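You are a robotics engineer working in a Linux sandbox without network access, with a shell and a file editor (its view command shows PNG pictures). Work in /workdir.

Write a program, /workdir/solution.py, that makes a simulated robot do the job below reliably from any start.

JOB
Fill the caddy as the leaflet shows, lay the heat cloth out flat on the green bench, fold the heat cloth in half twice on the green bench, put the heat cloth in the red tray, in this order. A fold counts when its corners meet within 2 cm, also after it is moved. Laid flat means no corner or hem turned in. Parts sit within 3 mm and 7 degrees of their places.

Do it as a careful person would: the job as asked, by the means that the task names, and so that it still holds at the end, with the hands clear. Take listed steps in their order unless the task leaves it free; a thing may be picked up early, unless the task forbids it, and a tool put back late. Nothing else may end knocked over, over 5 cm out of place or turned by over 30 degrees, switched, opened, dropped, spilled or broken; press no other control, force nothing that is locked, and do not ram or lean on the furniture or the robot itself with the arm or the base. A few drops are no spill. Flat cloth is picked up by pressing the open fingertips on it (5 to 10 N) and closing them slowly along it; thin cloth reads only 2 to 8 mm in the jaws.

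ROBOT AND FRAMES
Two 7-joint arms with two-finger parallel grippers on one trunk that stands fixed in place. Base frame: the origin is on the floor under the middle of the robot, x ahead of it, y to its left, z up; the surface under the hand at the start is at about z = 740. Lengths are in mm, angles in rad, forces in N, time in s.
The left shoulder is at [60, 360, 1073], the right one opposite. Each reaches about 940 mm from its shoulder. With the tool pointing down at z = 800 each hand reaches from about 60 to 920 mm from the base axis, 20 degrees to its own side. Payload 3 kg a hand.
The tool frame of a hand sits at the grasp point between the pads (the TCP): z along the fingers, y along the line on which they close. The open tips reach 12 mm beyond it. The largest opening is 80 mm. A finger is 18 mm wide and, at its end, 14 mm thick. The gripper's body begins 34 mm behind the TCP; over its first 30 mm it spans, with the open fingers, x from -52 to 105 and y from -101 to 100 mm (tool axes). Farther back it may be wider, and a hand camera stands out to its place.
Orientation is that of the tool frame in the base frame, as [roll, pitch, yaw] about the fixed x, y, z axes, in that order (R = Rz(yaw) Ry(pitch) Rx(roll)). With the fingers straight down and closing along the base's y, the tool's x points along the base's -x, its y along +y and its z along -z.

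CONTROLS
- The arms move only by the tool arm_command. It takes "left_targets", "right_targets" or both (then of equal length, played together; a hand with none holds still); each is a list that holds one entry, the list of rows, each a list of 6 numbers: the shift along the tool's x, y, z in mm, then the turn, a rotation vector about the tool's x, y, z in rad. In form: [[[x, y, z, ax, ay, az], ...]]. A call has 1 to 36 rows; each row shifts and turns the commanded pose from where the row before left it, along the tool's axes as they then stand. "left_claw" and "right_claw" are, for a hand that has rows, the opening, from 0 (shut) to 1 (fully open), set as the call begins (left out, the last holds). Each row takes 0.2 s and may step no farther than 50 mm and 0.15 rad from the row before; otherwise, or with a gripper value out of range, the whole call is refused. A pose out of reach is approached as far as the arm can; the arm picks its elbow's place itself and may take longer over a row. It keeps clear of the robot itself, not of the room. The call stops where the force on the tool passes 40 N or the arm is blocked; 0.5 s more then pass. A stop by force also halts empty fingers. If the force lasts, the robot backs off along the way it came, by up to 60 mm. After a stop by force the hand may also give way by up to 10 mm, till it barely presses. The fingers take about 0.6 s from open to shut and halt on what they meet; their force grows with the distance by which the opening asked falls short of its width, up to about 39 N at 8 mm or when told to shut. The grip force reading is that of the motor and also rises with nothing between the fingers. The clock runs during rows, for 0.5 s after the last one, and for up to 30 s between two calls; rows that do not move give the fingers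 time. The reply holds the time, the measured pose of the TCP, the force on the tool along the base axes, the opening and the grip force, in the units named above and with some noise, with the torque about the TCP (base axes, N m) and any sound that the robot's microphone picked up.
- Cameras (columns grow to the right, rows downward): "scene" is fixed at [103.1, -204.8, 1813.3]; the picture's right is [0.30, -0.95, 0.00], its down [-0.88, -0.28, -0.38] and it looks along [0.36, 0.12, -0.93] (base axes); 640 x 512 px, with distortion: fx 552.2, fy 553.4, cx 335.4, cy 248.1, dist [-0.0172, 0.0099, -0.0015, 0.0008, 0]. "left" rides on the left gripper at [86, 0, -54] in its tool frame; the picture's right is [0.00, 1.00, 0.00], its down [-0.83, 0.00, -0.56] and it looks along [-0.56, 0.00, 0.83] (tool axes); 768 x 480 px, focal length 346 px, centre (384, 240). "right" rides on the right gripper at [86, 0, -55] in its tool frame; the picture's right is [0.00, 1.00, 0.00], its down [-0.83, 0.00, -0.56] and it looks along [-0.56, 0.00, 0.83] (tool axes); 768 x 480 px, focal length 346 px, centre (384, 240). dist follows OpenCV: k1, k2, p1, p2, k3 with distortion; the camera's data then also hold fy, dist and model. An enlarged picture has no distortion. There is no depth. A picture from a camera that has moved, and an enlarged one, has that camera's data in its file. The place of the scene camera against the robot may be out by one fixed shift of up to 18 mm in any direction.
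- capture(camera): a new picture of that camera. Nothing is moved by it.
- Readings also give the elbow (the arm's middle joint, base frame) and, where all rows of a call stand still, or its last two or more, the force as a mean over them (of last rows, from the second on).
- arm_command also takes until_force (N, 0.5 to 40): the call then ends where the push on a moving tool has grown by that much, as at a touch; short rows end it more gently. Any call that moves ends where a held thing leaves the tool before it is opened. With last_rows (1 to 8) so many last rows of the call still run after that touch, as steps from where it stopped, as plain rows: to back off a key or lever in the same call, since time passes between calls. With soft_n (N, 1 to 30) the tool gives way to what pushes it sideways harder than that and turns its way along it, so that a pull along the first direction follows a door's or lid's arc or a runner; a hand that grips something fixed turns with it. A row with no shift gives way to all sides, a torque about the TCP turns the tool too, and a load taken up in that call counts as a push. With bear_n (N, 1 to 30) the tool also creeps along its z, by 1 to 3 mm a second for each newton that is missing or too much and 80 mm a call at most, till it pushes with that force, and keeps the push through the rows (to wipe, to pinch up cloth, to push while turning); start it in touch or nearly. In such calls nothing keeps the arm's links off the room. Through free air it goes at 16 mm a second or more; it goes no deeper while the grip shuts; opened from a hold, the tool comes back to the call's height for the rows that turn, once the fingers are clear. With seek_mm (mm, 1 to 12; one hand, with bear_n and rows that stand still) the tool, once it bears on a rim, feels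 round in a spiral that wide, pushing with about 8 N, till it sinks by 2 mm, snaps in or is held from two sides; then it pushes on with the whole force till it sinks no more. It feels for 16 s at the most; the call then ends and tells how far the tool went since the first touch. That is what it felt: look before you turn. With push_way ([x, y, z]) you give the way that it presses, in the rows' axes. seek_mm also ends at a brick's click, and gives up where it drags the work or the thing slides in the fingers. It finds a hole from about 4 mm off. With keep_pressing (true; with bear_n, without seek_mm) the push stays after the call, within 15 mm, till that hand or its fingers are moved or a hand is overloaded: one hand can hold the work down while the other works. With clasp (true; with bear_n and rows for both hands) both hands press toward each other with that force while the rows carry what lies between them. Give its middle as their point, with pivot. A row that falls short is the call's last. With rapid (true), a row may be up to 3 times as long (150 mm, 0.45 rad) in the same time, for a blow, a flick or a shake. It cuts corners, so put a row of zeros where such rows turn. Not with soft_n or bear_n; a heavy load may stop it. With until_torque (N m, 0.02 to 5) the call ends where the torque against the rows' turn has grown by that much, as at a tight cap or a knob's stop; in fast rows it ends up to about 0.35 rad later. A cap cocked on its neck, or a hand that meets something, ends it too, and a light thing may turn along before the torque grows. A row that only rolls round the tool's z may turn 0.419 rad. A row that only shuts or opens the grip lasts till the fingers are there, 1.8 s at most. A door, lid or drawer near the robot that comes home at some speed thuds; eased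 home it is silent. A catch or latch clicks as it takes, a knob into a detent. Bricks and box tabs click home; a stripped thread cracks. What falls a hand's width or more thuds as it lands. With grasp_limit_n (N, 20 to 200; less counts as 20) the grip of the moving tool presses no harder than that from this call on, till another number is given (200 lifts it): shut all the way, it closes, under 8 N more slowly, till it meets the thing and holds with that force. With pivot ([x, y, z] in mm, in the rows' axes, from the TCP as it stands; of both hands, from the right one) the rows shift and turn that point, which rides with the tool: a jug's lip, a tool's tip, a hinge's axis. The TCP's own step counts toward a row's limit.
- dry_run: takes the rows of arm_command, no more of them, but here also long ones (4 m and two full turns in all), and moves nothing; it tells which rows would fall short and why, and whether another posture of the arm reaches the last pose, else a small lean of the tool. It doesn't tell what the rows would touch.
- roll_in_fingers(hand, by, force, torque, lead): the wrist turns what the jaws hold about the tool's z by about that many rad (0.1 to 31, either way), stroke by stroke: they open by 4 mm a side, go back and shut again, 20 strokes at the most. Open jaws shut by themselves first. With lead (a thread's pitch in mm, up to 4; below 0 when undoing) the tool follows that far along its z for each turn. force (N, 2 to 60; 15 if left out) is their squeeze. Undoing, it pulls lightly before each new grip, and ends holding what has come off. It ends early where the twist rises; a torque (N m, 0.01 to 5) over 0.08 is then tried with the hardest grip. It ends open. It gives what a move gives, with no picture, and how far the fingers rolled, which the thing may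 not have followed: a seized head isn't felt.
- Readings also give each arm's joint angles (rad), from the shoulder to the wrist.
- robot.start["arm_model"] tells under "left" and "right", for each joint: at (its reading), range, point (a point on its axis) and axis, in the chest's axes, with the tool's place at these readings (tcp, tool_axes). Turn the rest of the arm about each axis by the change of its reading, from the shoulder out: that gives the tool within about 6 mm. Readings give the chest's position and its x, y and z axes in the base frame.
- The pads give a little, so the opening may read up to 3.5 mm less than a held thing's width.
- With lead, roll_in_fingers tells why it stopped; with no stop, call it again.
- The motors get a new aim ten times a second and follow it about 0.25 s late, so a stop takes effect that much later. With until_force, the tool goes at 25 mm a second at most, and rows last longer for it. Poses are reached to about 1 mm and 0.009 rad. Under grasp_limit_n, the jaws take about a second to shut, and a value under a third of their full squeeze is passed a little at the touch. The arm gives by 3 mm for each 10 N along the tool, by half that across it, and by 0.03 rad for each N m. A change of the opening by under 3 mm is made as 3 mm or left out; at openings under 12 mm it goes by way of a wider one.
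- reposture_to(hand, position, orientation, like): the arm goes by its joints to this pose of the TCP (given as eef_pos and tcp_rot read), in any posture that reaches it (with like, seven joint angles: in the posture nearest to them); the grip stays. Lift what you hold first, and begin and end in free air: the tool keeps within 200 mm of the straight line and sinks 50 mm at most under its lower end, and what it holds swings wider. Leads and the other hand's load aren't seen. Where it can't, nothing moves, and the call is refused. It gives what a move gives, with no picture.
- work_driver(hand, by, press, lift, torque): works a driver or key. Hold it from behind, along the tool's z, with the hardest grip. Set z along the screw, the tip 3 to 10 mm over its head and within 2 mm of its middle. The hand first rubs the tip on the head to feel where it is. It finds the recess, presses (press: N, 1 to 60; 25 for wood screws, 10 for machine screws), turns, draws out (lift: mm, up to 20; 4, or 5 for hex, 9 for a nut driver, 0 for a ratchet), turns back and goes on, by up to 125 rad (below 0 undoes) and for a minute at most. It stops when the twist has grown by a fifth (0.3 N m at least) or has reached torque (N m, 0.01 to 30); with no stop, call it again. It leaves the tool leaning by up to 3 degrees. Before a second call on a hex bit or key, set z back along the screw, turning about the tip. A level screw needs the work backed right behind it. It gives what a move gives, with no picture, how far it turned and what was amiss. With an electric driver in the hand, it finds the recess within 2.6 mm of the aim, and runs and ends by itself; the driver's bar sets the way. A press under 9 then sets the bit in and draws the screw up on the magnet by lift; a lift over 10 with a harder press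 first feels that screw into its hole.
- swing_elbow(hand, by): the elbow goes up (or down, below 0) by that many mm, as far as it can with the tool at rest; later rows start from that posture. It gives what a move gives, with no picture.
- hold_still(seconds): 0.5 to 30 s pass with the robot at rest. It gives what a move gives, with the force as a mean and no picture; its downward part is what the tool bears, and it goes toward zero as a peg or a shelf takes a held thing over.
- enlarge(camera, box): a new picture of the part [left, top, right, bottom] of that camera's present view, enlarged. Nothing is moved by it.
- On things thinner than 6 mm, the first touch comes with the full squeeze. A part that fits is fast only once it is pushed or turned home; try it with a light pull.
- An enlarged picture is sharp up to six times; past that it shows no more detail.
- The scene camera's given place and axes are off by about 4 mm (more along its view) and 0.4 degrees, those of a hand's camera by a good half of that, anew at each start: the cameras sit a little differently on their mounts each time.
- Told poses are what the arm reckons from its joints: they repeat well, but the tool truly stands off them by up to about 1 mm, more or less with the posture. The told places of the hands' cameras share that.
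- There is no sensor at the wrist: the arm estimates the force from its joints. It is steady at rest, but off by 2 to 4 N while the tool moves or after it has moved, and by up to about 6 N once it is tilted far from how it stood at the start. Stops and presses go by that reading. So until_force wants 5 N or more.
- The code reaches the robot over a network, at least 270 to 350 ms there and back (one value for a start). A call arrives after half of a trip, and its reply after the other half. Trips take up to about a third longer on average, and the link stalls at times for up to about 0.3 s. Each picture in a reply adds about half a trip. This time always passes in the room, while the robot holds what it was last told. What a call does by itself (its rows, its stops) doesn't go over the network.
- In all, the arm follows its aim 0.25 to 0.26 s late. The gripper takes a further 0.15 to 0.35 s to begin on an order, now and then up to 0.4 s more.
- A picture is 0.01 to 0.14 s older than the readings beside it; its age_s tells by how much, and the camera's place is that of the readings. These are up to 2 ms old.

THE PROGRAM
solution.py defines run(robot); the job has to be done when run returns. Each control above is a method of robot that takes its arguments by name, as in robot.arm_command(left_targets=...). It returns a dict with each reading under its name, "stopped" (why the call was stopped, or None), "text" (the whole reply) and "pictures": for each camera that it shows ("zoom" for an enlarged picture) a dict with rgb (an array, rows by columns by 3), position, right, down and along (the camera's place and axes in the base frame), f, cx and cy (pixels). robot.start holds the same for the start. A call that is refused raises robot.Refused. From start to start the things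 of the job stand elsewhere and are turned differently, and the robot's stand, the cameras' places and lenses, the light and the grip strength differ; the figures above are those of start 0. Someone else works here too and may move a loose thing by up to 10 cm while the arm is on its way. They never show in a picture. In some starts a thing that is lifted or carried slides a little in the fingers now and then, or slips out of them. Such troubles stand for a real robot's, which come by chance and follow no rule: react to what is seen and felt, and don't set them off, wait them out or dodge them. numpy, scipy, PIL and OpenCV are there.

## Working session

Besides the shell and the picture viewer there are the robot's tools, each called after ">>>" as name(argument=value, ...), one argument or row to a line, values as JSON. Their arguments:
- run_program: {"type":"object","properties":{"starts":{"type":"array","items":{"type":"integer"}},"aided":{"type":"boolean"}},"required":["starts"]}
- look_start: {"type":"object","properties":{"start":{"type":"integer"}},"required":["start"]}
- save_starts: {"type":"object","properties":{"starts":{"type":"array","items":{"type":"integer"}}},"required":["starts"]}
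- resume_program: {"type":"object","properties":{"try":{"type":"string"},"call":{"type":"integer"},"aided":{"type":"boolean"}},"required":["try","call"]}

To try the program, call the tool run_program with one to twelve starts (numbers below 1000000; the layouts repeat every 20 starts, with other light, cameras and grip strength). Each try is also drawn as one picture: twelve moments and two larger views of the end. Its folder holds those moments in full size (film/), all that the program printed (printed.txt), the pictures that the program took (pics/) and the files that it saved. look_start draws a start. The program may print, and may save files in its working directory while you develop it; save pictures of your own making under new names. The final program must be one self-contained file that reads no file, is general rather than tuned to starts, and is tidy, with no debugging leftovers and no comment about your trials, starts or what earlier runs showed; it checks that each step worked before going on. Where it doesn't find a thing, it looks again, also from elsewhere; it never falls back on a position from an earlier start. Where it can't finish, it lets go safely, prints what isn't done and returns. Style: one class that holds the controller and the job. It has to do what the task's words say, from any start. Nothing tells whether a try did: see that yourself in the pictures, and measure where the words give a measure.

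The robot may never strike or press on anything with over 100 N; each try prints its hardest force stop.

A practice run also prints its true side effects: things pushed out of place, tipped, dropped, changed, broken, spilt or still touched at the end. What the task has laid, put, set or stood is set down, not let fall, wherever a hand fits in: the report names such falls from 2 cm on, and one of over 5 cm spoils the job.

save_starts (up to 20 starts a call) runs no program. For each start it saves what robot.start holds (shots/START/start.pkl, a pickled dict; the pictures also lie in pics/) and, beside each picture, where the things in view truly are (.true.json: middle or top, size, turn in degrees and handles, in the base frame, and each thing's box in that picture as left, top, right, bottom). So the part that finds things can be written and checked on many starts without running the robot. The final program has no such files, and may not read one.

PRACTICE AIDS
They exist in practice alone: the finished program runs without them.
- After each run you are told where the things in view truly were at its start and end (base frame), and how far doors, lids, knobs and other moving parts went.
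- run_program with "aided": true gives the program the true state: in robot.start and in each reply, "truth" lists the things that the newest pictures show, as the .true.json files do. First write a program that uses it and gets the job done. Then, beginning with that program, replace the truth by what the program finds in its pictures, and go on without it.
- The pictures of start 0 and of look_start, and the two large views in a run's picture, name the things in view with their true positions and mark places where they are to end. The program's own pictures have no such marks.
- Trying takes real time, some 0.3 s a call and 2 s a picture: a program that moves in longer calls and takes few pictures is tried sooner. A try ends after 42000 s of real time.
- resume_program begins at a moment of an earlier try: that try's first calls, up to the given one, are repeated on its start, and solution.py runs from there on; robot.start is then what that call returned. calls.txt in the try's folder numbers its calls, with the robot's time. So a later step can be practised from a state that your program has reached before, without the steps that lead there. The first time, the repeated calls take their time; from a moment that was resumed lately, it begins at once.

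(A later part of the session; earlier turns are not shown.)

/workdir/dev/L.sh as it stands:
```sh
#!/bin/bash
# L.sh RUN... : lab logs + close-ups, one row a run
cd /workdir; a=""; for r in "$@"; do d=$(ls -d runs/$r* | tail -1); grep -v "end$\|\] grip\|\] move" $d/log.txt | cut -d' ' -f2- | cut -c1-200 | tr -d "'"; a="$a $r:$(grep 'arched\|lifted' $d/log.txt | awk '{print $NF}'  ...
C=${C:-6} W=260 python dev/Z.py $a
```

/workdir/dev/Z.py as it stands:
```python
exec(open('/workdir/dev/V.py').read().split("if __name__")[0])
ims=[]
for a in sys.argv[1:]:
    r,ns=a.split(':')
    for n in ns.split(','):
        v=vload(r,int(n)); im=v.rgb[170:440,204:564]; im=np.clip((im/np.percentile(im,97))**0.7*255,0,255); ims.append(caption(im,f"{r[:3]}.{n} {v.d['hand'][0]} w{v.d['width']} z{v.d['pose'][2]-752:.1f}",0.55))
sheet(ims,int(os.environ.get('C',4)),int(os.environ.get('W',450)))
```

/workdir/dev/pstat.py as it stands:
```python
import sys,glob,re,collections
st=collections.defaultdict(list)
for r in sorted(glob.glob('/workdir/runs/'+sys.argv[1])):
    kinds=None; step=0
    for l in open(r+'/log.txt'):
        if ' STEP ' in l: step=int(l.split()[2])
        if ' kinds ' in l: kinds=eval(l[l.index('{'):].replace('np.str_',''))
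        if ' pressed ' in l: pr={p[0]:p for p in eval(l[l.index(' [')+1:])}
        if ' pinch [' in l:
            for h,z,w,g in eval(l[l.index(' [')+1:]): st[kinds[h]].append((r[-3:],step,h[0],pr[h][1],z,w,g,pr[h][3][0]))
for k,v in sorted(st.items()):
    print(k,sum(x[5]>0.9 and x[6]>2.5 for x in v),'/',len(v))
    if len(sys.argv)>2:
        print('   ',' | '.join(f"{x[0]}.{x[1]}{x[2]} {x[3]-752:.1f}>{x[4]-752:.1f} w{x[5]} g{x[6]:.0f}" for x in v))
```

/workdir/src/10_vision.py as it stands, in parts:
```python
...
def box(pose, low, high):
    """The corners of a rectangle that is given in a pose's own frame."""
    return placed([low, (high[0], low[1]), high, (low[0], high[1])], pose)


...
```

>>> resume_program(
  try="062_start116",
  call=239,
  aided=true,
)

```text
start 116: the program ran to its end; ended at 577 s after 39 calls; force stops 0; side effects: kit tray was pushed out of place; picture: runs/071_start116/film.png
truly, at the start (base frame, mm): wooden caddy middle [519.0, 327.0, 757.0], turned -82.0 degrees; green stringer tube middle [617.0, 415.0, 797.0], turned -101.0 degrees; red stringer tube middle [622.0, 293.0, 797.0], turned -71.0 degrees; blue stringer tube middle [617.0, 201.0, 797.0], turned -62.0 degrees; black stringer tube middle [615.0, 124.0, 797.0], turned -69.0 degrees; short candle middle [412.0, 466.0, 779.0], turned -113.0 degrees; short candle middle [356.0, 261.0, 779.0], turned -127.0 degrees; candle block middle [559.0, 172.0, 765.0], turned -37.0 degrees; glue bottle middle [445.0, 543.0, 784.0], turned 109.0 degrees; heat cloth middle [537.0, -24.0, 759.0], its own corners [[526.0, 71.0, 747.0], [455.0, -52.0, 741.0], [499.0, -168.0, 741.0], [672.0, 14.0, 741.0]], 30% lying open; green bench top [670.0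, -7.0, 740.0], turned 90.0 degrees; kit tray top [540.0, -385.0, 744.0], turned -90.0 degrees; leaflet middle [829.0, 302.0, 873.0], turned -99.0 degrees; red tray middle [540.0, -385.0, 755.0], turned -90.0 degrees
truly, at the end (base frame, mm): wooden caddy middle [519.0, 328.0, 757.0], turned -83.0 degrees; green stringer tube middle [556.0, 269.0, 805.0], turned -104.0 degrees; red stringer tube middle [539.0, 394.0, 805.0], turned -71.0 degrees; blue stringer tube middle [550.0, 311.0, 805.0], turned -63.0 degrees; black stringer tube middle [545.0, 352.0, 805.0], turned -62.0 degrees; short candle middle [490.0, 343.0, 787.0], turned -150.0 degrees; short candle middle [484.0, 384.0, 787.0], turned -128.0 degrees; candle block middle [493.0, 306.0, 773.0], turned -82.0 degrees; glue bottle middle [500.0, 264.0, 792.0], turned 107.0 degrees; heat cloth middle [539.0, -83.0, 747.0], its own corners [[434.0, -128.0, 743.0], [441.0, -141.0, 741.0], [445.0, -56.0, 741.0], [452.0, -36.0, 746.0]], 30% lying open; green bench top [670.0, -7.0, 740.0], turned 90.0 degrees; red tray middle [541.0, -470.0, 755.0], turned -90.0 degrees; leaflet middle [829.0, 302.0, 873.0], turned -99.0 degrees
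```

>>> resume_program(
  try="062_start116",
  call=239,
  aided=true,
)

```text
start 116: the program ran to its end; ended at 576 s after 36 calls; force stops 0; side effects: kit tray was pushed out of place; heat cloth is still touched; picture: runs/072_start116/film.png
truly, at the start (base frame, mm): wooden caddy middle [519.0, 327.0, 757.0], turned -82.0 degrees; green stringer tube middle [617.0, 415.0, 797.0], turned -101.0 degrees; red stringer tube middle [622.0, 293.0, 797.0], turned -71.0 degrees; blue stringer tube middle [617.0, 201.0, 797.0], turned -62.0 degrees; black stringer tube middle [615.0, 124.0, 797.0], turned -69.0 degrees; short candle middle [412.0, 466.0, 779.0], turned -113.0 degrees; short candle middle [356.0, 261.0, 779.0], turned -127.0 degrees; candle block middle [559.0, 172.0, 765.0], turned -37.0 degrees; glue bottle middle [445.0, 543.0, 784.0], turned 109.0 degrees; heat cloth middle [537.0, -24.0, 759.0], its own corners [[526.0, 71.0, 747.0], [455.0, -52.0, 741.0], [499.0, -168.0, 741.0], [672.0, 14.0, 741.0]], 30% lying open; green bench top [670.0, -7.0, 740.0], turned 90.0 degrees; kit tray top [540.0, -385.0, 744.0], turned -90.0 degrees; leaflet middle [829.0, 302.0, 873.0], turned -99.0 degrees; red tray middle [540.0, -385.0, 755.0], turned -90.0 degrees
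truly, at the end (base frame, mm): wooden caddy middle [519.0, 328.0, 757.0], turned -83.0 degrees; green stringer tube middle [556.0, 269.0, 805.0], turned -104.0 degrees; red stringer tube middle [539.0, 394.0, 805.0], turned -71.0 degrees; blue stringer tube middle [550.0, 311.0, 805.0], turned -63.0 degrees; black stringer tube middle [545.0, 352.0, 805.0], turned -62.0 degrees; short candle middle [490.0, 343.0, 787.0], turned -150.0 degrees; short candle middle [484.0, 384.0, 787.0], turned -128.0 degrees; candle block middle [493.0, 306.0, 773.0], turned -82.0 degrees; glue bottle middle [500.0, 264.0, 792.0], turned 107.0 degrees; heat cloth middle [567.0, -125.0, 745.0], its own corners [[466.0, -178.0, 742.0], [534.0, -159.0, 741.0], [474.0, -175.0, 741.0], [467.0, -174.0, 741.0]], 25% lying open; green bench top [670.0, -7.0, 740.0], turned 90.0 degrees; red tray middle [541.0, -470.0, 755.0], turned -90.0 degrees; leaflet middle [829.0, 302.0, 873.0], turned -99.0 degrees
```

```bash
cd /workdir; sed -i 's/C=6/C=${C:-6}/' dev/L.sh; C=5 dev/L.sh 070 071 072
```

```text
{off: 0, inset: 14, steps: [(w, 44), (z, 32, 45), s, (p, 5, 19), s], end: 9, iron: (7, 40)}
lifted [((784.2), 4.2, 23.0), ((797.0), 44.9, 0.0)] [6, -9, 6, -9] 1
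arched [((784.2), 4.2, 23.0), ((755.3), 19.1, 0.1)] [18, -21, 17, -21] 2
lifted [((784.2), 4.2, 23.5), ((758.8), 7.6, 14.2)] [18, -29, 17, -24] 3
lifted [((821.6), 4.2, 22.6), ((819.5), 4.4, 22.7)] [45, -65, 42, -59] 4
hanging [4.2, 4.4] [[-29, -78, 20], [-28, -72, 16], [-13, -80, 17], [-8, -86, 35]] 31
laid [4.4, 4.4] [[-149, -90, 4], [-151, -84, 4], [-148, -84, 0], [-122, -92, 1]] 30
FOLDED [30.4, 30.4] [[-166, -88, 5], [-174, -80, 6], [-171, -80, 0], [-147, -89, 1]] 29
lifted [((783.6), 30.4, 0.0), ((784.2), 30.4, 0.1)] [109, -208, 94, -240] 5
{off: 0, inset: 14, steps: [(w, 42), (z, 44, 45), s, (p, 7, 22, 5), s], end: 9, iron: (7, 40)}
lifted [((796.4), 4.2, 23.3), ((797.2), 42.0, 0.0)] [8, -12, 8, -12] 1
arched [((796.4), 4.4, 23.4), ((755.2), 20.8, 0.2)] [20, -22, 19, -21] 2
lifted [((796.4), 4.4, 22.9), ((757.0), 12.6, 21.4)] [21, -26, 19, -22] 3
lifted [((821.5), 4.2, 22.3), ((821.8), 12.6, 21.0)] [36, -57, 34, -43] 4
hanging [4.2, 12.6] [[-19, -72, 15], [19, -11, 0], [36, -25, 0], [9, -89, 38]] 88
laid [4.6, 12.6] [[-155, -74, 0], [-166, 7, 4], [-164, -15, 0], [-127, -89, 1]] 105
FOLDED [29.6, 29.6] [[-170, -79, 2], [-199, 9, 5], [-195, -11, 0], [-157, -87, 0]] 106
lifted [((784.9), 29.6, 0.1), ((783.7), 29.6, 0.1)] [104, -217, 47, -281] 5
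{off: 0, inset: 14, steps: [(w, 56), (z, 52, 45), s, (z, 52, 14, 10), (w, 20), s, (w, 0), s], end: 9, iron: (7, 50)}
lifted [((804.2), 4.2, 23.3), ((797.3), 56.1, 0.0)] [11, -15, 11, -14] 1
lifted [((804.6), 4.2, 22.4), ((766.0), 20.2, 0.0)] [26, -27, 20, -26] 2
lifted [((804.6), 4.2, 22.7), ((766.2), 4.2, 22.6)] [36, -37, 31, -42] 3
lifted [((821.9), 4.4, 22.4), ((821.5), 4.2, 23.1)] [67, -60, 62, -64] 4
hanging [4.2, 4.2] [[-11, -81, 33], [-8, -70, 25], [0, -82, 29], [-1, -86, 41]] 23
laid [4.6, 4.2] [[-126, -102, 1], [-124, -97, 0], [-117, -95, 0], [-69, -55, 0]] 74
FOLDED [29.6, 29.4] [[-126, -109, 1], [-127, -105, 0], [-120, -103, 0], [-76, -59, 0]] 71
lifted [((784.6), 29.6, 0.0), ((776.8), 29.4, 0.1)] [162, -139, 156, -176] 5
```

View /workdir/v/m.png

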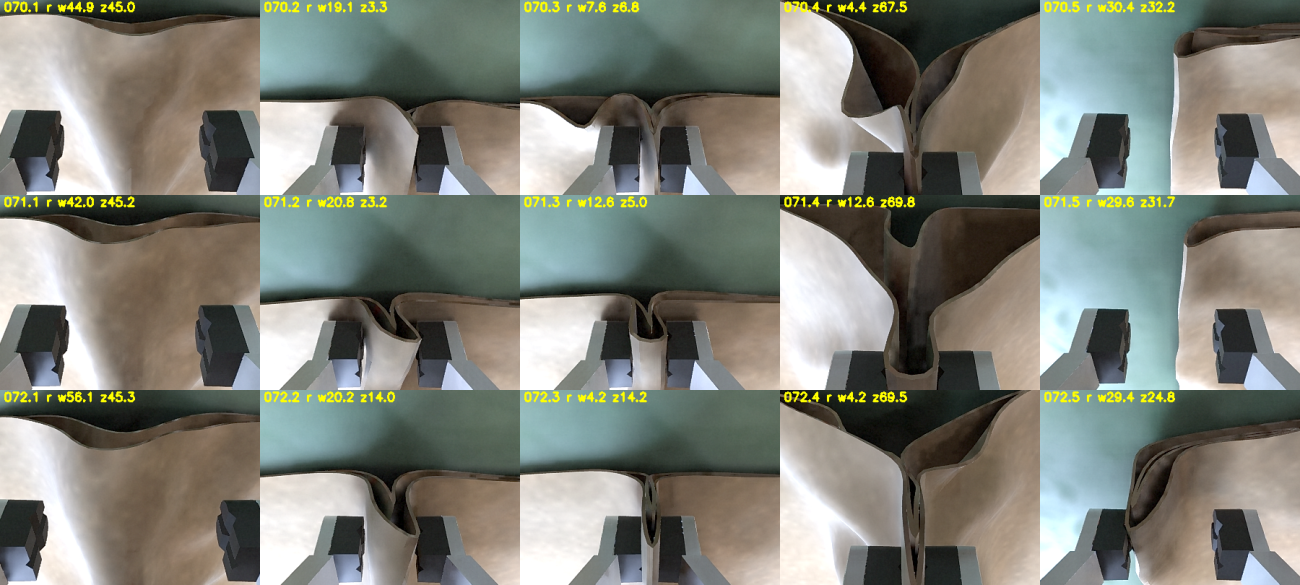

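```bash
cd /workdir
python dev/pstat.py 2>/dev/null | tail -12; grep -n "PARKED" src/*.py; sed -n 60,297p src/50_caddy.py
```

```text
src/20_hand.py:11:PARKED = {'left': np.array([400.0, 330, 1080, -40, 0, 0]), 'right': np.array([400.0, -480, 1080, 20, 0, 0])}
src/40_control.py:151:        if norm(self.pose(hand)[:3] - PARKED[hand][:3]) > 20:
src/40_control.py:152:            self.reach(hand, PARKED[hand], 1000, opening=80)
            TUBE_COLOURS + ('candle', 'candle', 'block', 'glue'),
            [places[colour] for colour in TUBE_COLOURS] + CANDLE_HOLES + [BLOCK_HOLE, GLUE_HOLE],
            (1, 1, 1, 1, 2, 2, 3, 4))]
        self.find_loose(views, [slot.name for slot in waiting])
        while waiting:
            slot = min(waiting, key=lambda slot: (slot.step, slot.failures // 3))
            if self.seat_part(slot):
                waiting.remove(slot)
                self.seated.append(slot)
                waiting = waiting or self.empty_slots()
                if len(self.loose) >= len(waiting):
                    continue
            slot.failures += 1
            if slot.failures > 8:
                raise Unfinished(f'the {slot.name} part could not be put in the caddy')
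            views = self.survey(40 * (slot.failures % 3 - 1))
            self.find_loose(views, [slot.name for slot in waiting])
            if slot in waiting and not any(part.sure for part in self.loose if part.name == slot.name):
                self.right_part(views, slot.name)

    def empty_slots(self):
        """Look down on the caddy, and give back the slots in which no part shows."""
        self.loose, empty = [], self.seated
        for shift in ((0, 0), (-50, 40), (-50, -40)):
            views = [self.look_from(self.caddy[:2] + shift, 1200, target=at(self.caddy, CADDY_TOP + 50), half=110)]
            empty = [slot for slot in empty if top_shows(views, slot.name, self.hole_pose(slot.hole), HOLE_FLOOR) < 0.3]
            if not empty:
                break
        self.seated = [slot for slot in self.seated if slot not in empty]
        return empty

    def seat_part(self, slot):
        """Take a part to its hole, by way of a free spot on the bench if one grip will not do."""
        parts = [part for part in self.loose if part.name == slot.name]
        if not parts:
            return False
        part = max(parts, key=lambda part: (
            part.sure, clearance(tool_pose(part.pose, 810), 30, self.obstacles(part))[0]))
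        plan = self.plan_transfer(part, self.hole_pose(slot.hole), HOLE_FLOOR)
        if plan is None and self.move_aside(part):
            plan = self.plan_transfer(part, self.hole_pose(slot.hole), HOLE_FLOOR)
        if not (plan and self.pick_part(part, plan)):
            return False
        if self.insert_part(part, plan, slot.hole):
            return True
        if self.holds(part):
            self.set_down(part, plan.place[4])
        return False

    def free_spot(self):
        """A pose on the bench, in easy reach and clear of everything, turned as the caddy is."""
        cells = grid((250, -200), (750, 700), 20).reshape(-1, 2)
        cells = cells[np.abs(norm(cells - SHOULDERS['left'][:2]) - 480) < 100]
        room = np.minimum(KDTree(np.vstack([self.obstacles()[:, :2], self.covered])).query(cells)[0],
                          -gap(self.bench, cells))
        return np.append(cells[(np.minimum(room, 140) - 0.05 * norm(cells - self.caddy[:2])).argmax()], self.caddy[2])

    def plan_transfer(self, part, goal, floor):
        """The best way to take a part to a goal that the arm can follow, or None."""
        for plan in plan_transfers(part.name, part.pose, goal, floor, self.obstacles(part)):
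            path = np.vstack([self.way('left', self.pose('left'), plan.pick, 930),
                              self.way('left', plan.pick, plan.place, plan.carry)])
            if self.can_follow({'left': path}):
                return plan
        return None

    def move_aside(self, part):
        """Stand a part on a free spot."""
        plan = self.plan_transfer(part, self.free_spot(), BENCH)
        return bool(plan) and self.pick_part(part, plan) and self.set_down(part, plan.place[4])

    def pick_part(self, part, plan):
        """Look closely at a standing part and grip it."""
        kind = PARTS[part.name]
        above = raised(plan.pick, max(895, BENCH + kind.height + 65))
        for stand in (above, within_reach('left', above[None] + (0, 0, 30, np.sign(-40 - above[3]) * 50, 0, 0))[0]):
            self.reach('left', stand, 930, 2 * kind.radius + 14)
            pose, sure = fit_part(self.look('left', at(part.pose, BENCH + kind.height / 2), 70), part.name, part.pose)
            self.note('fit', part.name, pose, sure)
            if sure > 0.52:
                yaw = plan.pick[3] + (wrap(pose[2] - plan.pick[3], 90) if kind.square else 0)
                grip = tool_pose(pose[:2] + heading(yaw) * plan.shift, plan.pick[2], yaw, plan.pick[4])
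                return self.move({'left': raised(grip, above[2] - 10)}) and self.take(part, grip, at(pose, BENCH))
        return False

    def take(self, part, grip, foot):
        """Come down on a part and grip it. Notes where its foot then is in the tool's frame."""
        opening = self.width('left')
        if not self.move({'left': grip}, step=22, rest=1):
            return False
        self.grip(['left'], 0)
        if not self.holds(part):
            self.grip(['left'], opening)
            return False
        tcp, turn = self.tool('left')
        part.foot = turn.inv().apply(foot - tcp) * (1, 0, 1)
        self.loose = [other for other in self.loose if other is not part]
        return True

    def holds(self, part):
        return abs(self.width('left') - 2 * PARTS[part.name].radius + 1) < 3

    def foot(self, part):
        """Where the foot of the held part is."""
        tcp, turn = self.tool('left')
        return tcp + turn.apply(part.foot)

    def carry(self, part, place, height, pose):
        """Bring the held part over a place. False if it is no longer in the fingers."""
        goal = pose_with(part.foot, at(place, height), pose)
        self.travel('left', goal, goal[2] - height + CARRY)
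        return self.holds(part)

    def lower(self, part, place, height, pose):
        """Lower the foot of the held part toward a place and height, till it touches."""
        self.move({'left': pose_with(part.foot, at(place, height), pose)}, step=5, until_force=6)
        self.note('depth', self.foot(part)[2], self.force('left'), self.width('left'))

    def let_go(self):
        self.grip(['left'], self.width('left') + 5)
        self.move({'left': raised(self.pose('left'), 930)}, step=22)

    def set_down(self, part, pitch, upright=True):
        """Put the held part on a free spot of the bench, with the hand at a pitch."""
        spot, now = self.free_spot(), self.pose('left')
        height = pose_with(part.foot, at(spot, BENCH), tool_pose(spot, 0, 0, pitch))[2]
        poses, room, cost = grip_options(part.name, spot, height, pitch, 0, 40, self.obstacles())
        cost = cost - np.minimum(room, 30) + 0.01 * np.abs(poses[:, 3] - (now[3] if upright else -40))
        for pose in poses[np.argsort(cost)[:np.sum(room > 8)]][::1 if PARTS[part.name].square else 4]:
            if self.can_follow({'left': self.way('left', now, pose, height - BENCH + CARRY)}):
                break
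        else:
            raise Unfinished(f'there is no place to set the {part.name} part down')
        if not self.carry(part, spot, BENCH + 30, pose):
            return False
        self.lower(part, spot, BENCH - 10, pose)
        part.pose, part.sure = np.append(self.foot(part)[:2], spot[2]), True
        self.let_go()
        if upright:
            self.loose.append(part)
        return True

    def right_part(self, views, name):
        """Look for a part that lies on the bench, and stand it up."""
        doubtful = [part for part in self.loose if part.name == name]
        self.loose = [part for part in self.loose if part.name != name]
        cells = grid((200, -250), (900, 720), 3)
        allowed = (gap(self.bench, cells) < 10) & (self.room_at(cells) > 3) & ~heap(views, cells)
        for part in self.loose:
            allowed &= (norm(cells - part.pose[:2]) > 25) | (not part.sure)
        for _ in range(3):
            part = Record(name=name, pose=find_lying(views, name, cells, allowed)[0])
            allowed &= norm(cells - part.pose[:2]) > 45
            for _ in range(3):
                part.pose = self.inspect_lying(name, part.pose)
                if part.pose is None:
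                    break
                if self.handle_lying(part):
                    return
        self.loose += doubtful

    def inspect_lying(self, name, rough):
        """The pose of a lying part from close above, or None if it is not there."""
        yaw = bearing(rough[:2] - SHOULDERS['left'][:2])
        view = self.look_from(rough, 1100, yaw=yaw, target=at(rough, BENCH), half=110)
        cells = grid(rough[:2] - 100, rough[:2] + 100, 1.5)
        pose, score = find_lying([view], name, cells, (self.room_at(cells) > 3) & ~heap([view], cells))
        self.note('lying', name, pose, score)
        return top_forward(view, name, pose) if score > 0.45 else None

    def handle_lying(self, part):
        """Stand a lying part up (then True), or else make room around it."""
        for plan in plan_rightings(part.name, part.pose, self.obstacles()):
            if self.can_follow({'left': self.way('left', self.pose('left'), plan.pick, 960)}):
                self.note('righting', plan)
                self.reach('left', raised(plan.pick, 900), 960, 2 * PARTS[part.name].radius + 16)
                return (self.take(part, plan.pick, plan.foot) and self.set_down(part, plan.pitch, plan.upright)
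                        and plan.upright)
        near = [other for other in self.loose if norm(other.pose[:2] - part.pose[:2]) < 150]
        if near:
            self.move_aside(min(near, key=lambda other: norm(other.pose[:2] - part.pose[:2])))
        return False

    def refit_caddy(self, part):
        """Measure the caddy again, with a part in the hand. False if it was not where it had been."""
        def view_of(half):
            view = self.look('left', at(self.caddy, CADDY_TOP), half)
            hide(view, self.foot(part) + list(product((-17, 17), (-17, 17), (-15, PARTS[part.name].height))))
            return view

        view = view_of(100)
        for slot in self.seated:
            hide(view, part_points(slot.name, self.hole_pose(slot.hole), HOLE_FLOOR))
        pose, share = fit_outline([view], caddy_outline, self.caddy, (6, 4, 2, 1.2), True)
        self.note('caddy', pose - self.caddy, share)
        if share > 0.55:
            self.caddy = pose
            return True
        self.move({'left': within_reach('left', raised([self.pose('left')], 1120))}, rest=1)
        self.caddy, _ = find_caddy([view_of(500)], self.bench, self.caddy[:2] - 240, self.caddy[:2] + 240)
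        return False

    def insert_part(self, part, plan, hole):
        """Carry the held part over its hole, aim, and lower it till it stands in it."""
        planned = self.caddy[2]
        for _ in range(3):
            back = heading(plan.place[3]) * min(plan.place[4], 0) * 4  # keeps the caddy in view
            if not self.carry(part, self.hole_pose(hole)[:2] + back, CARRY, plan.place):
                return False
            if self.refit_caddy(part):
                break
        else:
            return False
        pose = plan.place + (0, 0, 0, wrap(self.caddy[2] - planned), 0, 0)
        place = self.hole_pose(hole)
        if not (self.move({'left': [pose_with(part.foot, at(place, height), pose)
                                    for height in (CARRY, CADDY_TOP + 30)]}, step=22)
                and self.move({'left': pose_with(part.foot, at(place, CADDY_TOP + 18), pose)}, step=6, rest=1)):
            return False
        for seek in (3, 6, 0):
            self.lower(part, place, HOLE_FLOOR + (plan.drop or -5), pose)
            held = self.holds(part)
            if not held or self.foot(part)[2] < CADDY_TOP - 6:
                self.let_go()
                return held or self.is_seated(part.name, hole)
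            if seek:
                down = orientation(pose).inv().apply(-UP).tolist()
                self.grip(['left'], 0, rows=3, bear_n=8, seek_mm=seek, push_way=down)
                place = self.foot(part)
        return False

    def is_seated(self, name, hole):
        """Whether the hand's camera, from where it is, shows the part standing on the hole's floor."""
        pose = self.hole_pose(hole)
        view = self.look('left', at(pose, HOLE_FLOOR + PARTS[name].height / 2), 80)
        fit, sure = fit_part(view, name, pose, HOLE_FLOOR)
        self.note('seated', name, fit - pose, sure)
        return sure > 0.45 and norm(fit[:2] - pose[:2]) < 3
```

```bash
cd /workdir && wc -l src/*.py dev/*.py && cat build.sh && cat src/70_fold.py
```

```text
   501 src/10_vision.py
   160 src/20_hand.py
   148 src/30_cloth_vision.py
   188 src/35_cloth_plans.py
   161 src/40_control.py
   297 src/50_caddy.py
   258 src/60_cloth.py
   130 src/70_fold.py
    13 dev/S.py
    23 dev/V.py
     7 dev/Z.py
    19 dev/data.py
     8 dev/ed.py
    86 dev/hooks.py
    23 dev/lay.py
   109 dev/lib.py
    18 dev/mont.py
     8 dev/plotlay.py
    14 dev/pstat.py
     4 dev/run_all.py
    12 dev/run_caddy.py
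    20 dev/run_drop.py
    17 dev/run_hang.py
    46 dev/run_lab.py
    37 dev/run_lab0.py
     4 dev/run_look.py
    66 dev/run_mid.py
     1 dev/run_resume.py
    71 dev/run_rev.py
    17 dev/run_rub.py
     8 dev/run_spread.py
    16 dev/run_sweep.py
    41 dev/run_sym.py
    90 dev/run_tent.py
    76 dev/run_wide.py
    33 dev/smoke.py
     7 dev/steps.py
     9 dev/tflaw.py
    19 dev/tlay.py
    18 dev/tlying.py
    20 dev/tparts.py
    25 dev/tplan.py
     8 dev/truth.py
    31 dev/tslip.py
    33 dev/tsurvey.py
    17 dev/tv.py
     2 dev/two.py
  2919 total
#!/bin/bash
# build.sh [dev-run-file]
cd /workdir
if [ -n "$1" ]; then cat src/*.py dev/hooks.py dev/$1.py > solution.py; else cat src/*.py src/final/run.py > solution.py; fi
python -m py_compile solution.py && wc -l solution.py

    # ------------------------------------------------------------ folding the cloth

    def pinch_layers(self, plan, layers):
        """Pinch through all layers. Where fewer come, open the fingers under pressure and try again."""
        waiting = dict(plan.poses)
        self.note('kinds', {hand: pinch.kind for hand, pinch in plan.pinches.items()})
        for press in (7, 10, 14):
            held = self.pinch(waiting, dict.fromkeys(waiting, 4 * layers), press)
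            waiting = {hand: pose for hand, pose in waiting.items()
                       if hand not in held or self.width(hand) < 1.55 * layers}
            if not waiting:
                return True
            for hand in waiting:
                self.grip([hand], plan.pinches[hand].opening, rows=3, bear_n=5)
        self.release(list(plan.poses))
        return False

    def carried(self, stations):
        """The paths of both hands, moved as one, through stations (x, y, rise, direction)."""
        middle, angle, _ = self.line()
        paths = {}
        for hand in SHOULDERS:
            pose = self.pose(hand)
            paths[hand] = np.array([
                np.r_[placed(pose[:2] - middle, (x, y, turn - angle)), pose[2:] + (rise, turn - angle, 0, 0)]
                for x, y, rise, turn in stations])
        return paths

    def fold(self, cloth, layers):
        """Fold the cloth in half: lift it by its middle line and lay the hanging halves down together.

        Gives the pose at which it was laid, which points at the crease; None if that failed.
        """
        plan = self.approach(fold_plans(cloth, layers, self.obstacles()))
        self.show(cloth, plan, f'FOLD {layers}')
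        if plan is None or not self.pinch_layers(plan, layers):
            return None
        middle, angle, _ = self.line()
        wish = (470, -20, 30) if layers == 1 else (470, -80, angle)
        for place in resting_places(self.free_room, CLOTH / layers, np.array(wish)):
            stations = [(*middle, 196, angle)] + [(*placed((65 - run, 0), place), rise, place[2])
                                                  for run, rise in ((220, 196), (220, 171), (20, 8), (0, 4))]
            paths = self.carried(stations)
            if all(strain(hand, path).max() < 0 and clearance(path[2:], 40, self.obstacles()).min() > 8
                   for hand, path in paths.items()) and self.can_follow(paths):
                break
        else:
            self.release(list(SHOULDERS))
            return None
        self.note('fold to', place)
        for part, step, rest in ((slice(0, 1), 22, 0), (slice(1, 3), 30, 4), (slice(3, 5), 35, 0)):
            self.move({hand: path[part] for hand, path in paths.items()}, step=step, rest=rest)
            self.note('folding', [self.width(h) for h in SHOULDERS], self.truth())
            if not all(map(self.has_cloth, SHOULDERS)):
                for hand in filter(self.has_cloth, SHOULDERS):
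                    self.lay_with_one(hand)
                return None
        self.release(list(SHOULDERS), 30)
        return place

    def is_folded(self, cloth, layers):
        corners = fit_quadrangle(cloth.outline)
        sides = norm(np.roll(corners, -1, 0) - corners)
        self.note('FOLDED', layers, sides, self.truth())
        return np.sort(sides)[1] < 200 and (np.sort(sides)[2] > 300 if layers == 2 else sides.max() < 200)

    def stow(self, cloth, crease):
        """Take the folded cloth by the middle of its last crease and draw it into the tray."""
        corners = fit_quadrangle(cloth.outline)
        middles = (corners + np.roll(corners, -1, 0)) / 2
        index = (middles @ heading(crease)).argmax()
        along = unit(corners[index - 3] - corners[index])
        pinch = Record(place=middles[index] + across(along) * 18, along=bearing(along), opening=40, roll=0.0, kind='spine')
        plan = self.approach([plan for plan in pinch_plans([pinch], self.obstacles()) if 'right' in plan.poses])
        self.show(cloth, plan, 'STOW')
        if plan is None or not self.pinch_layers(plan, 3):
            return False
        start, crease = self.pose('right'), bearing(-across(along))
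        toward = bearing(self.tray[:2] - start[:2])
        angle = toward + wrap(self.tray[2] - toward, 90)
        path = [raised(start, 800), start + np.r_[heading(crease) * 30, 100, 0, 0, 0]] + [
            tool_pose(placed((72 - run, 0), (*self.tray[:2], angle)), height, start[3] + wrap(angle - crease))
            for run, height in ((130, 865), (15, 772), (0, 766))]
        for part in (path[:2], path[2:3], path[3:]):
            self.move({'right': part}, step=22)
            self.note('stowing', self.width('right'), self.truth())
            if not self.has_cloth('right'):
                return False
        self.release(['right'], 30)
        return True

    def slide_tray(self, goal):
        """Push the tray sideways to a place, by its right wall, with the open fingers."""
        shift = turned(goal - self.tray[:2], -self.tray[2])[1]
        touch = -113 - np.sign(shift) * 11
        start, end, clear = (tool_pose(placed((0, touch + y), self.tray), BENCH + 26, self.tray[2] + 90)
                             for y in (-np.sign(shift) * 20, shift, shift - np.sign(shift) * 8))
        self.reach('right', raised(start, 830), 950, 70)
        self.move({'right': [start, end, clear]}, step=8)
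        self.rise(['right'])
        self.see_tray()
        self.note('tray', self.tray, goal)

    def tidy_cloth(self):
        """Spread the cloth, fold it twice and put it in the tray. After a mishap, spread it anew."""
        self.see_tray()
        home = self.tray[:2]
        if work_square(self.free_room, self.obstacles())[1] < 32:
            self.slide_tray(placed((0, -90), self.tray))
        self.square, room = work_square(self.free_room, self.obstacles())
        self.note('square', self.square, room, self.tray)
        for _ in range(1):
            cloth = self.spread_cloth(12)
            save_state(self)
            for layers in (1, 2):
                place = self.fold(cloth, layers)
                cloth = place is not None and self.see_cloth(place[:2])
                if not (cloth and self.is_folded(cloth, 2 * layers)):
                    if cloth: self.show(cloth, None, 'BAD')
                    break
            else:
                if self.stow(cloth, place[2]):
                    if norm(self.tray[:2] - home) > 20:
                        self.slide_tray(home)
                    cloth = self.see_cloth(self.tray[:2])
                    self.show(cloth, None, 'TRAY')
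                    if self.is_folded(cloth, 4):
                        return
        raise Unfinished('the cloth is not folded and in the tray')
```

```bash
cd /workdir && cat src/60_cloth.py
```

```text
    # ------------------------------------------------------------ handling the cloth

    def free_room(self, cells):
        """How far places are from the things on the bench and from its edge."""
        return np.minimum(self.room_at(cells), -gap(self.bench, cells))

    def spot_cloth(self):
        """The rough place of the cloth, from wide views."""
        cells = grid((150, -700), (1000, 700), 5)
        views = [self.look_from(place, 1230) for place in ((520, 150), (520, -80))]
        for view, thing in product(views, self.things()):
            hide(view, thing)
        mask = largest(heap(views, cells) & (gap(self.bench, cells) < -10))
        return cells[mask].mean(0) if mask.any() else self.tray[:2]

    def see_tray(self):
        """Measure the tray's place again, with the right camera."""
        views = [self.look_from(self.tray[:2] + shift, 1230, hand='right') for shift in ((30, 250), (30, 0))]
        self.cameras['right'].cast = views[0].cast = views[1].cast = colour_cast(views)
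        self.tray = find_tray(views, self.bench)

    def align_camera(self, hand, place):
        """Correct the place of a hand's camera, by looking down at the cloth both ways round."""
        yaw = bearing(place - SHOULDERS[hand][:2])
        views = [self.look_from(place, 1230, 34, yaw + turn, hand=hand) for turn in (90, -90)]
        shift = mounting_shift(views, grid(place - 260, place + 260, 1.5))
        self.note('aligned', hand, shift)
        self.cameras[hand].error[:2] += shift

    def see_cloth(self, place):
        """The cloth from three places above it. Follows it if it is not where it was expected."""
        for _ in range(4):
            hand, yaw = ('left', 70) if norm(place - self.tray[:2]) > 170 else ('right', -70)
            views = [self.look_from(place + turned(offset, yaw), 1230, 34, yaw, at(place, BENCH), 235, hand)
                     for offset in ((105, -60), (105, 60), (30, 0))]
            for view, thing in product(views, self.things()):
                hide(view, thing)
            cells = grid(place - 260, place + 260, 1.25)
            cloth = find_cloth(views, cells, gap(self.bench, cells) < -3)
            self.note('cloth', cloth and (cloth.centre, cloth.share))
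            if cloth is None:
                place = self.spot_cloth()
                continue
            cloth.views = views
            middle = (cloth.outline.min(0) + cloth.outline.max(0)) / 2
            if norm(middle - place) < 20 or norm(cloth.outline - place).max() < 250:
                break
            place = middle
        if cloth is None:
            raise Unfinished('the cloth was not found')
        return cloth

    def has_cloth(self, hand):
        return 0.9 < self.width(hand) < 25 and self.readings[hand + '_finger_force'] > 2.5

    def approach(self, plans):
        """Bring the open hands over the pinches of the first plan that the arms can follow, and give it."""
        for hand in SHOULDERS:
            self.park(hand)
        for plan in plans:
            paths = {hand: self.way(hand, self.pose(hand), raised(pose, 880), 960) for hand, pose in plan.poses.items()}
            if self.can_follow({hand: np.vstack([paths[hand], pose]) for hand, pose in plan.poses.items()}):
                if self.move(paths, opening={hand: pinch.opening for hand, pinch in plan.pinches.items()}, rest=1):
                    return plan
                for hand in SHOULDERS:
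                    self.park(hand)
        return None

    def touch(self, poses, heights):
        """Lower hands over the cloth's heights to their poses on the bench, the last bit slowly."""
        def above(rises):
            return {hand: [pose + (0, 0, rise, 0, 0, 0) for rise in rises(hand)] for hand, pose in poses.items()}

        if not self.move(above(lambda hand: [8 + heights[hand]]), step=15):
            return False
        self.move(above(lambda hand: [4, 2.8, 1.8, 0.8, 0, -0.6, -1.2]), step=4, until_force=25)
        return True

    def pinch(self, poses, heights, press=7):
        """Press the open fingertips on the cloth and close them. Gives the hands that then hold it."""
        if not self.touch(poses, heights):
            return []
        self.note('touched', [(h, self.pose(h)[2].round(1), self.force(h)) for h in poses])
        self.grip(poses, None, rows=3, bear_n=press)
        self.note('pressed', [(h, self.pose(h)[2].round(1), self.force(h), self.tool(h)[1].inv().apply(self.readings[h + '_wrist_torque'])) for h in poses])
        self.grip(poses, 0, rows=2, bear_n=press)
        if self.readings['stopped']:
            self.note('STOP', self.readings['stopped'])
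            self.grip(poses, 0, rows=2)
        self.note('pinch', [(h, self.pose(h)[2].round(1), self.width(h), self.readings[h + '_finger_force']) for h in poses])
        return [hand for hand in poses if self.has_cloth(hand)]

    def take_cloth(self, cloth, plan):
        """Make the pinches of a plan; where one misses, try a wider one further in. Gives the hands that hold."""
        poses = plan.poses
        heights = {hand: 0.6 * height_near(cloth, pose[:2], 25) for hand, pose in poses.items()}
        self.note('kinds', {hand: pinch.kind for hand, pinch in plan.pinches.items()})
        hands = self.pinch(poses, heights)
        missed = {hand: pose for hand, pose in poses.items() if hand not in hands}
        if missed:
            self.move({hand: raised(self.pose(hand), pose[2] + 15 + heights[hand]) for hand, pose in missed.items()}, step=8)
            self.grip(missed, 50, rows=3)
            self.note('kinds', {hand: 'retry' for hand in missed})
            again = {hand: bench_pose(hand, pose[:2] + unit(cloth.centre - pose[:2]) * 22, pose[3], 0, 50, self.obstacles())[0] for hand, pose in missed.items()}
            if all(pose is not None for pose in again.values()):
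                hands += self.pinch(again, heights)
        return hands

    def release(self, hands, opening=36):
        """Let go of the cloth and rise from it slowly."""
        self.grip(hands, opening, rows=2)
        self.rise(hands)

    def rise(self, hands):
        self.move({hand: [self.pose(hand) + (0, 0, 15, 0, 0, 0)] for hand in hands}, step=5)
        self.move({hand: [raised(self.pose(hand), 900)] for hand in hands}, step=22)

    def line(self):
        """The middle between the hands, the direction square to the line that joins them, and their distance."""
        left, right = self.pose('left'), self.pose('right')
        return (left + right)[:2] / 2, bearing(left - right) - 90, norm((left - right)[:2])

    def swing(self, stations, **options):
        """Lead both hands, facing each other, through stations (x, y, height, direction, distance)."""
        middle, angle, span = self.line()
        stations = np.vstack([np.r_[middle, self.pose('left')[2], angle, span], stations])
        paths = {hand: [] for hand in SHOULDERS}
        for index, (start, end) in enumerate(zip(stations, stations[1:])):
            count = int(max(norm(end[:3] - start[:3]) / 90, abs(end[3] - start[3]) / 15)) + 1
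            for share in np.arange(1, count + 1) / count:
                for hand, pose in facing(start + (end - start) * share).items():
                    if index == 0:
                        pose[3:] += (1 - share) * (self.pose(hand) - facing(start)[hand])[3:]
                    paths[hand].append(pose)
        return self.move(paths, **options)

    def lay_with_both(self, way, flip):
        """Lift the cloth by two points, stretch it, and lay it on the work square along a way (1 or -1)."""
        middle, angle, span = self.line()
        span = min(span, max(span - 20, 150))
        if not self.move({hand: raised(self.pose(hand), max(860, self.pose(hand)[2])) for hand in SHOULDERS}, step=22):
            return
        x, y, turn = self.square
        self.swing([(*(middle + (x, y)) / 2, 1050, angle, span), (x, y, HANG, turn, span)], rest=1)
        self.note('hanging', self.line(), [(self.width(h), self.force(h)) for h in SHOULDERS])
        if not all(map(self.has_cloth, SHOULDERS)):
            return
        self.swing([(x, y, HANG, turn, 440)], step=2.5, until_force=6)
        span = self.line()[2]
        self.note('taut', span, [(self.width(h), self.force(h)) for h in SHOULDERS])
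        if not all(map(self.has_cloth, SHOULDERS)):
            return
        span = min(span - 5, 330)
        ahead = heading(turn) * way
        for reach in range(125 if flip else 147, 0, -12):
            end = facing((*(self.square[:2] + ahead * reach), 0, turn, span))
            ends = {hand: bench_pose(hand, pose[:2], pose[3], 0, 40, self.obstacles())[0] for hand, pose in end.items()}
            if all(pose is not None for pose in ends.values()):
                break
        else:
            raise Unfinished('there is no room to lay the cloth out')
        end = self.square[:2] + ahead * reach
        for run in range(380, 320, -10):
            hem = np.array([end - ahead * run + across(ahead) * side for side in range(-165, 166, 33)])
            if self.room_at(hem).min() > 5:
                break
        start = (*(end - ahead * run), 1075, turn, span)
        self.note('lay', way, reach, run)
        self.swing([(*start[:2], HANG - 15, turn, span), start], step=30, rest=3)
        paths = {hand: [] for hand in SHOULDERS}
        for share in (0.25, 0.5, 0.75):
            for hand, pose in facing((*(end - ahead * (run - (run - 10) * share)), 1075 - 310 * share, turn, span)).items():
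                paths[hand].append(pose)
        for hand, pose in ends.items():
            paths[hand].append(pose + np.r_[-10 * ahead, 13, 0, 0, 0])
        if self.move(paths):
            self.move({hand: pose + (0, 0, 5, 0, 0, 0) for hand, pose in ends.items()}, step=10)
            self.note('laid', [self.width(h) for h in SHOULDERS])
            self.release(list(SHOULDERS))

    def lay_with_one(self, hand):
        """Lift the cloth by one point and lay it along a diagonal of the work square."""
        self.park(OTHER[hand])
        side = 1 if hand == 'left' else -1
        ahead = heading(self.square[2] + 45 * side)
        for reach in range(190, 0, -15):
            end = self.square[:2] + ahead * reach
            pose = bench_pose(hand, end, bearing(ahead), 0, 40, self.obstacles())[0]
            if pose is not None:
                break
        else:
            raise Unfinished('there is no room to lay the cloth out')
        now = self.pose(hand)
        self.move({hand: raised(now, max(860, now[2]))}, step=22)
        self.move({hand: [air_pose(hand, (now[:2] + self.square[:2]) / 2, 1100, now[3]), air_pose(hand, self.square[:2], 1200, pose[3])]
                   + [air_pose(hand, end - ahead * 400, 1200, pose[3])]}, rest=3)
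        self.move({hand: [air_pose(hand, end - ahead * 400 * share, 765 + 435 * share, pose[3]) for share in (0.75, 0.5, 0.25)]
                   + [pose + (0, 0, 13, 0, 0, 0)]})
        self.move({hand: pose + (0, 0, 5, 0, 0, 0)}, step=10)
        self.note('laid one', hand, self.width(hand))
        self.release([hand])

    def stroke(self, cloth, flaw):
        """Stroke outward over a flaw with shut fingers. That opens what is turned in on top."""
        plan = self.approach(stroke_plans(cloth, flaw, self.obstacles()))
        if plan is None:
            return
        self.show(cloth, plan, f'stroke {flaw.depth:.0f}')
        if self.touch(plan.poses, dict.fromkeys(plan.poses, 4)):
            self.note('pinned', [(h, self.pose(h)[2].round(1), self.force(h)) for h in plan.poses])
            self.move({plan.hand: self.pose(plan.hand) + plan.stroke}, step=6)
            self.note('stroked', [(h, self.pose(h)[2].round(1), self.force(h)) for h in plan.poses])
        self.rise(plan.poses)

    def relay(self, cloth, flip, missed):
        """Take the cloth by its tips and lay it out, turned over if asked. False if a pinch missed."""
        tips = find_tips(cloth)
        for tip in tips:
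            tip.likeness *= 0.5 ** sum(norm(tip.place - spot) < 45 for spot in missed)
        plan = self.approach(spreading_plans(cloth, tips, self.obstacles()))
        if plan is None:
            raise Unfinished('the cloth is out of reach')
        self.show(cloth, plan, ('FLIP ' if flip else '') + ' '.join(p.kind[:2] for h, p in sorted(plan.pinches.items())))
        hands = self.take_cloth(cloth, plan)
        if len(hands) < len(plan.poses) and len(missed) < 4:
            missed += [pinch.place for hand, pinch in plan.pinches.items() if hand not in hands]
            self.release(list(plan.poses))
            return False
        if len(hands) == 2:
            middle, angle, _ = self.line()
            self.lay_with_both(1 if ((middle - cloth.centre) @ heading(angle) > 0) != flip else -1, flip)
        for hand in filter(self.has_cloth, SHOULDERS):
            self.lay_with_one(hand)
        return True

    def spread_cloth(self, rounds=30):
        """Lay the cloth out and stroke it smooth till it lies flat.

        What stroking does not open is turned in underneath; then the cloth is laid the other side up.
        """
        place, missed, stroked = self.spot_cloth(), [], []
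        for _ in range(rounds):
            cloth = self.see_cloth(place)
            place, flaws = cloth.centre, find_flaws(cloth)
            self.note('flaws', [(f.place.round(), round(f.depth), round(f.height, 1)) for f in flaws])
            if not flaws:
                self.show(cloth, None, 'FLAT')
                return cloth
            nearly = cloth.share > 0.8 and max(flaw.depth for flaw in flaws) < 75
            fresh = [flaw for flaw in flaws if not any(
                norm(flaw.place - old.place) < 30 and flaw.depth > 0.7 * old.depth for old in stroked)]
            if nearly and fresh and len(stroked) < 8:
                stroked.append(fresh[0])
                self.stroke(cloth, fresh[0])
            elif self.relay(cloth, nearly, missed):
                place, missed, stroked = self.square[:2], [], []
        raise Unfinished('the cloth could not be laid flat')
```

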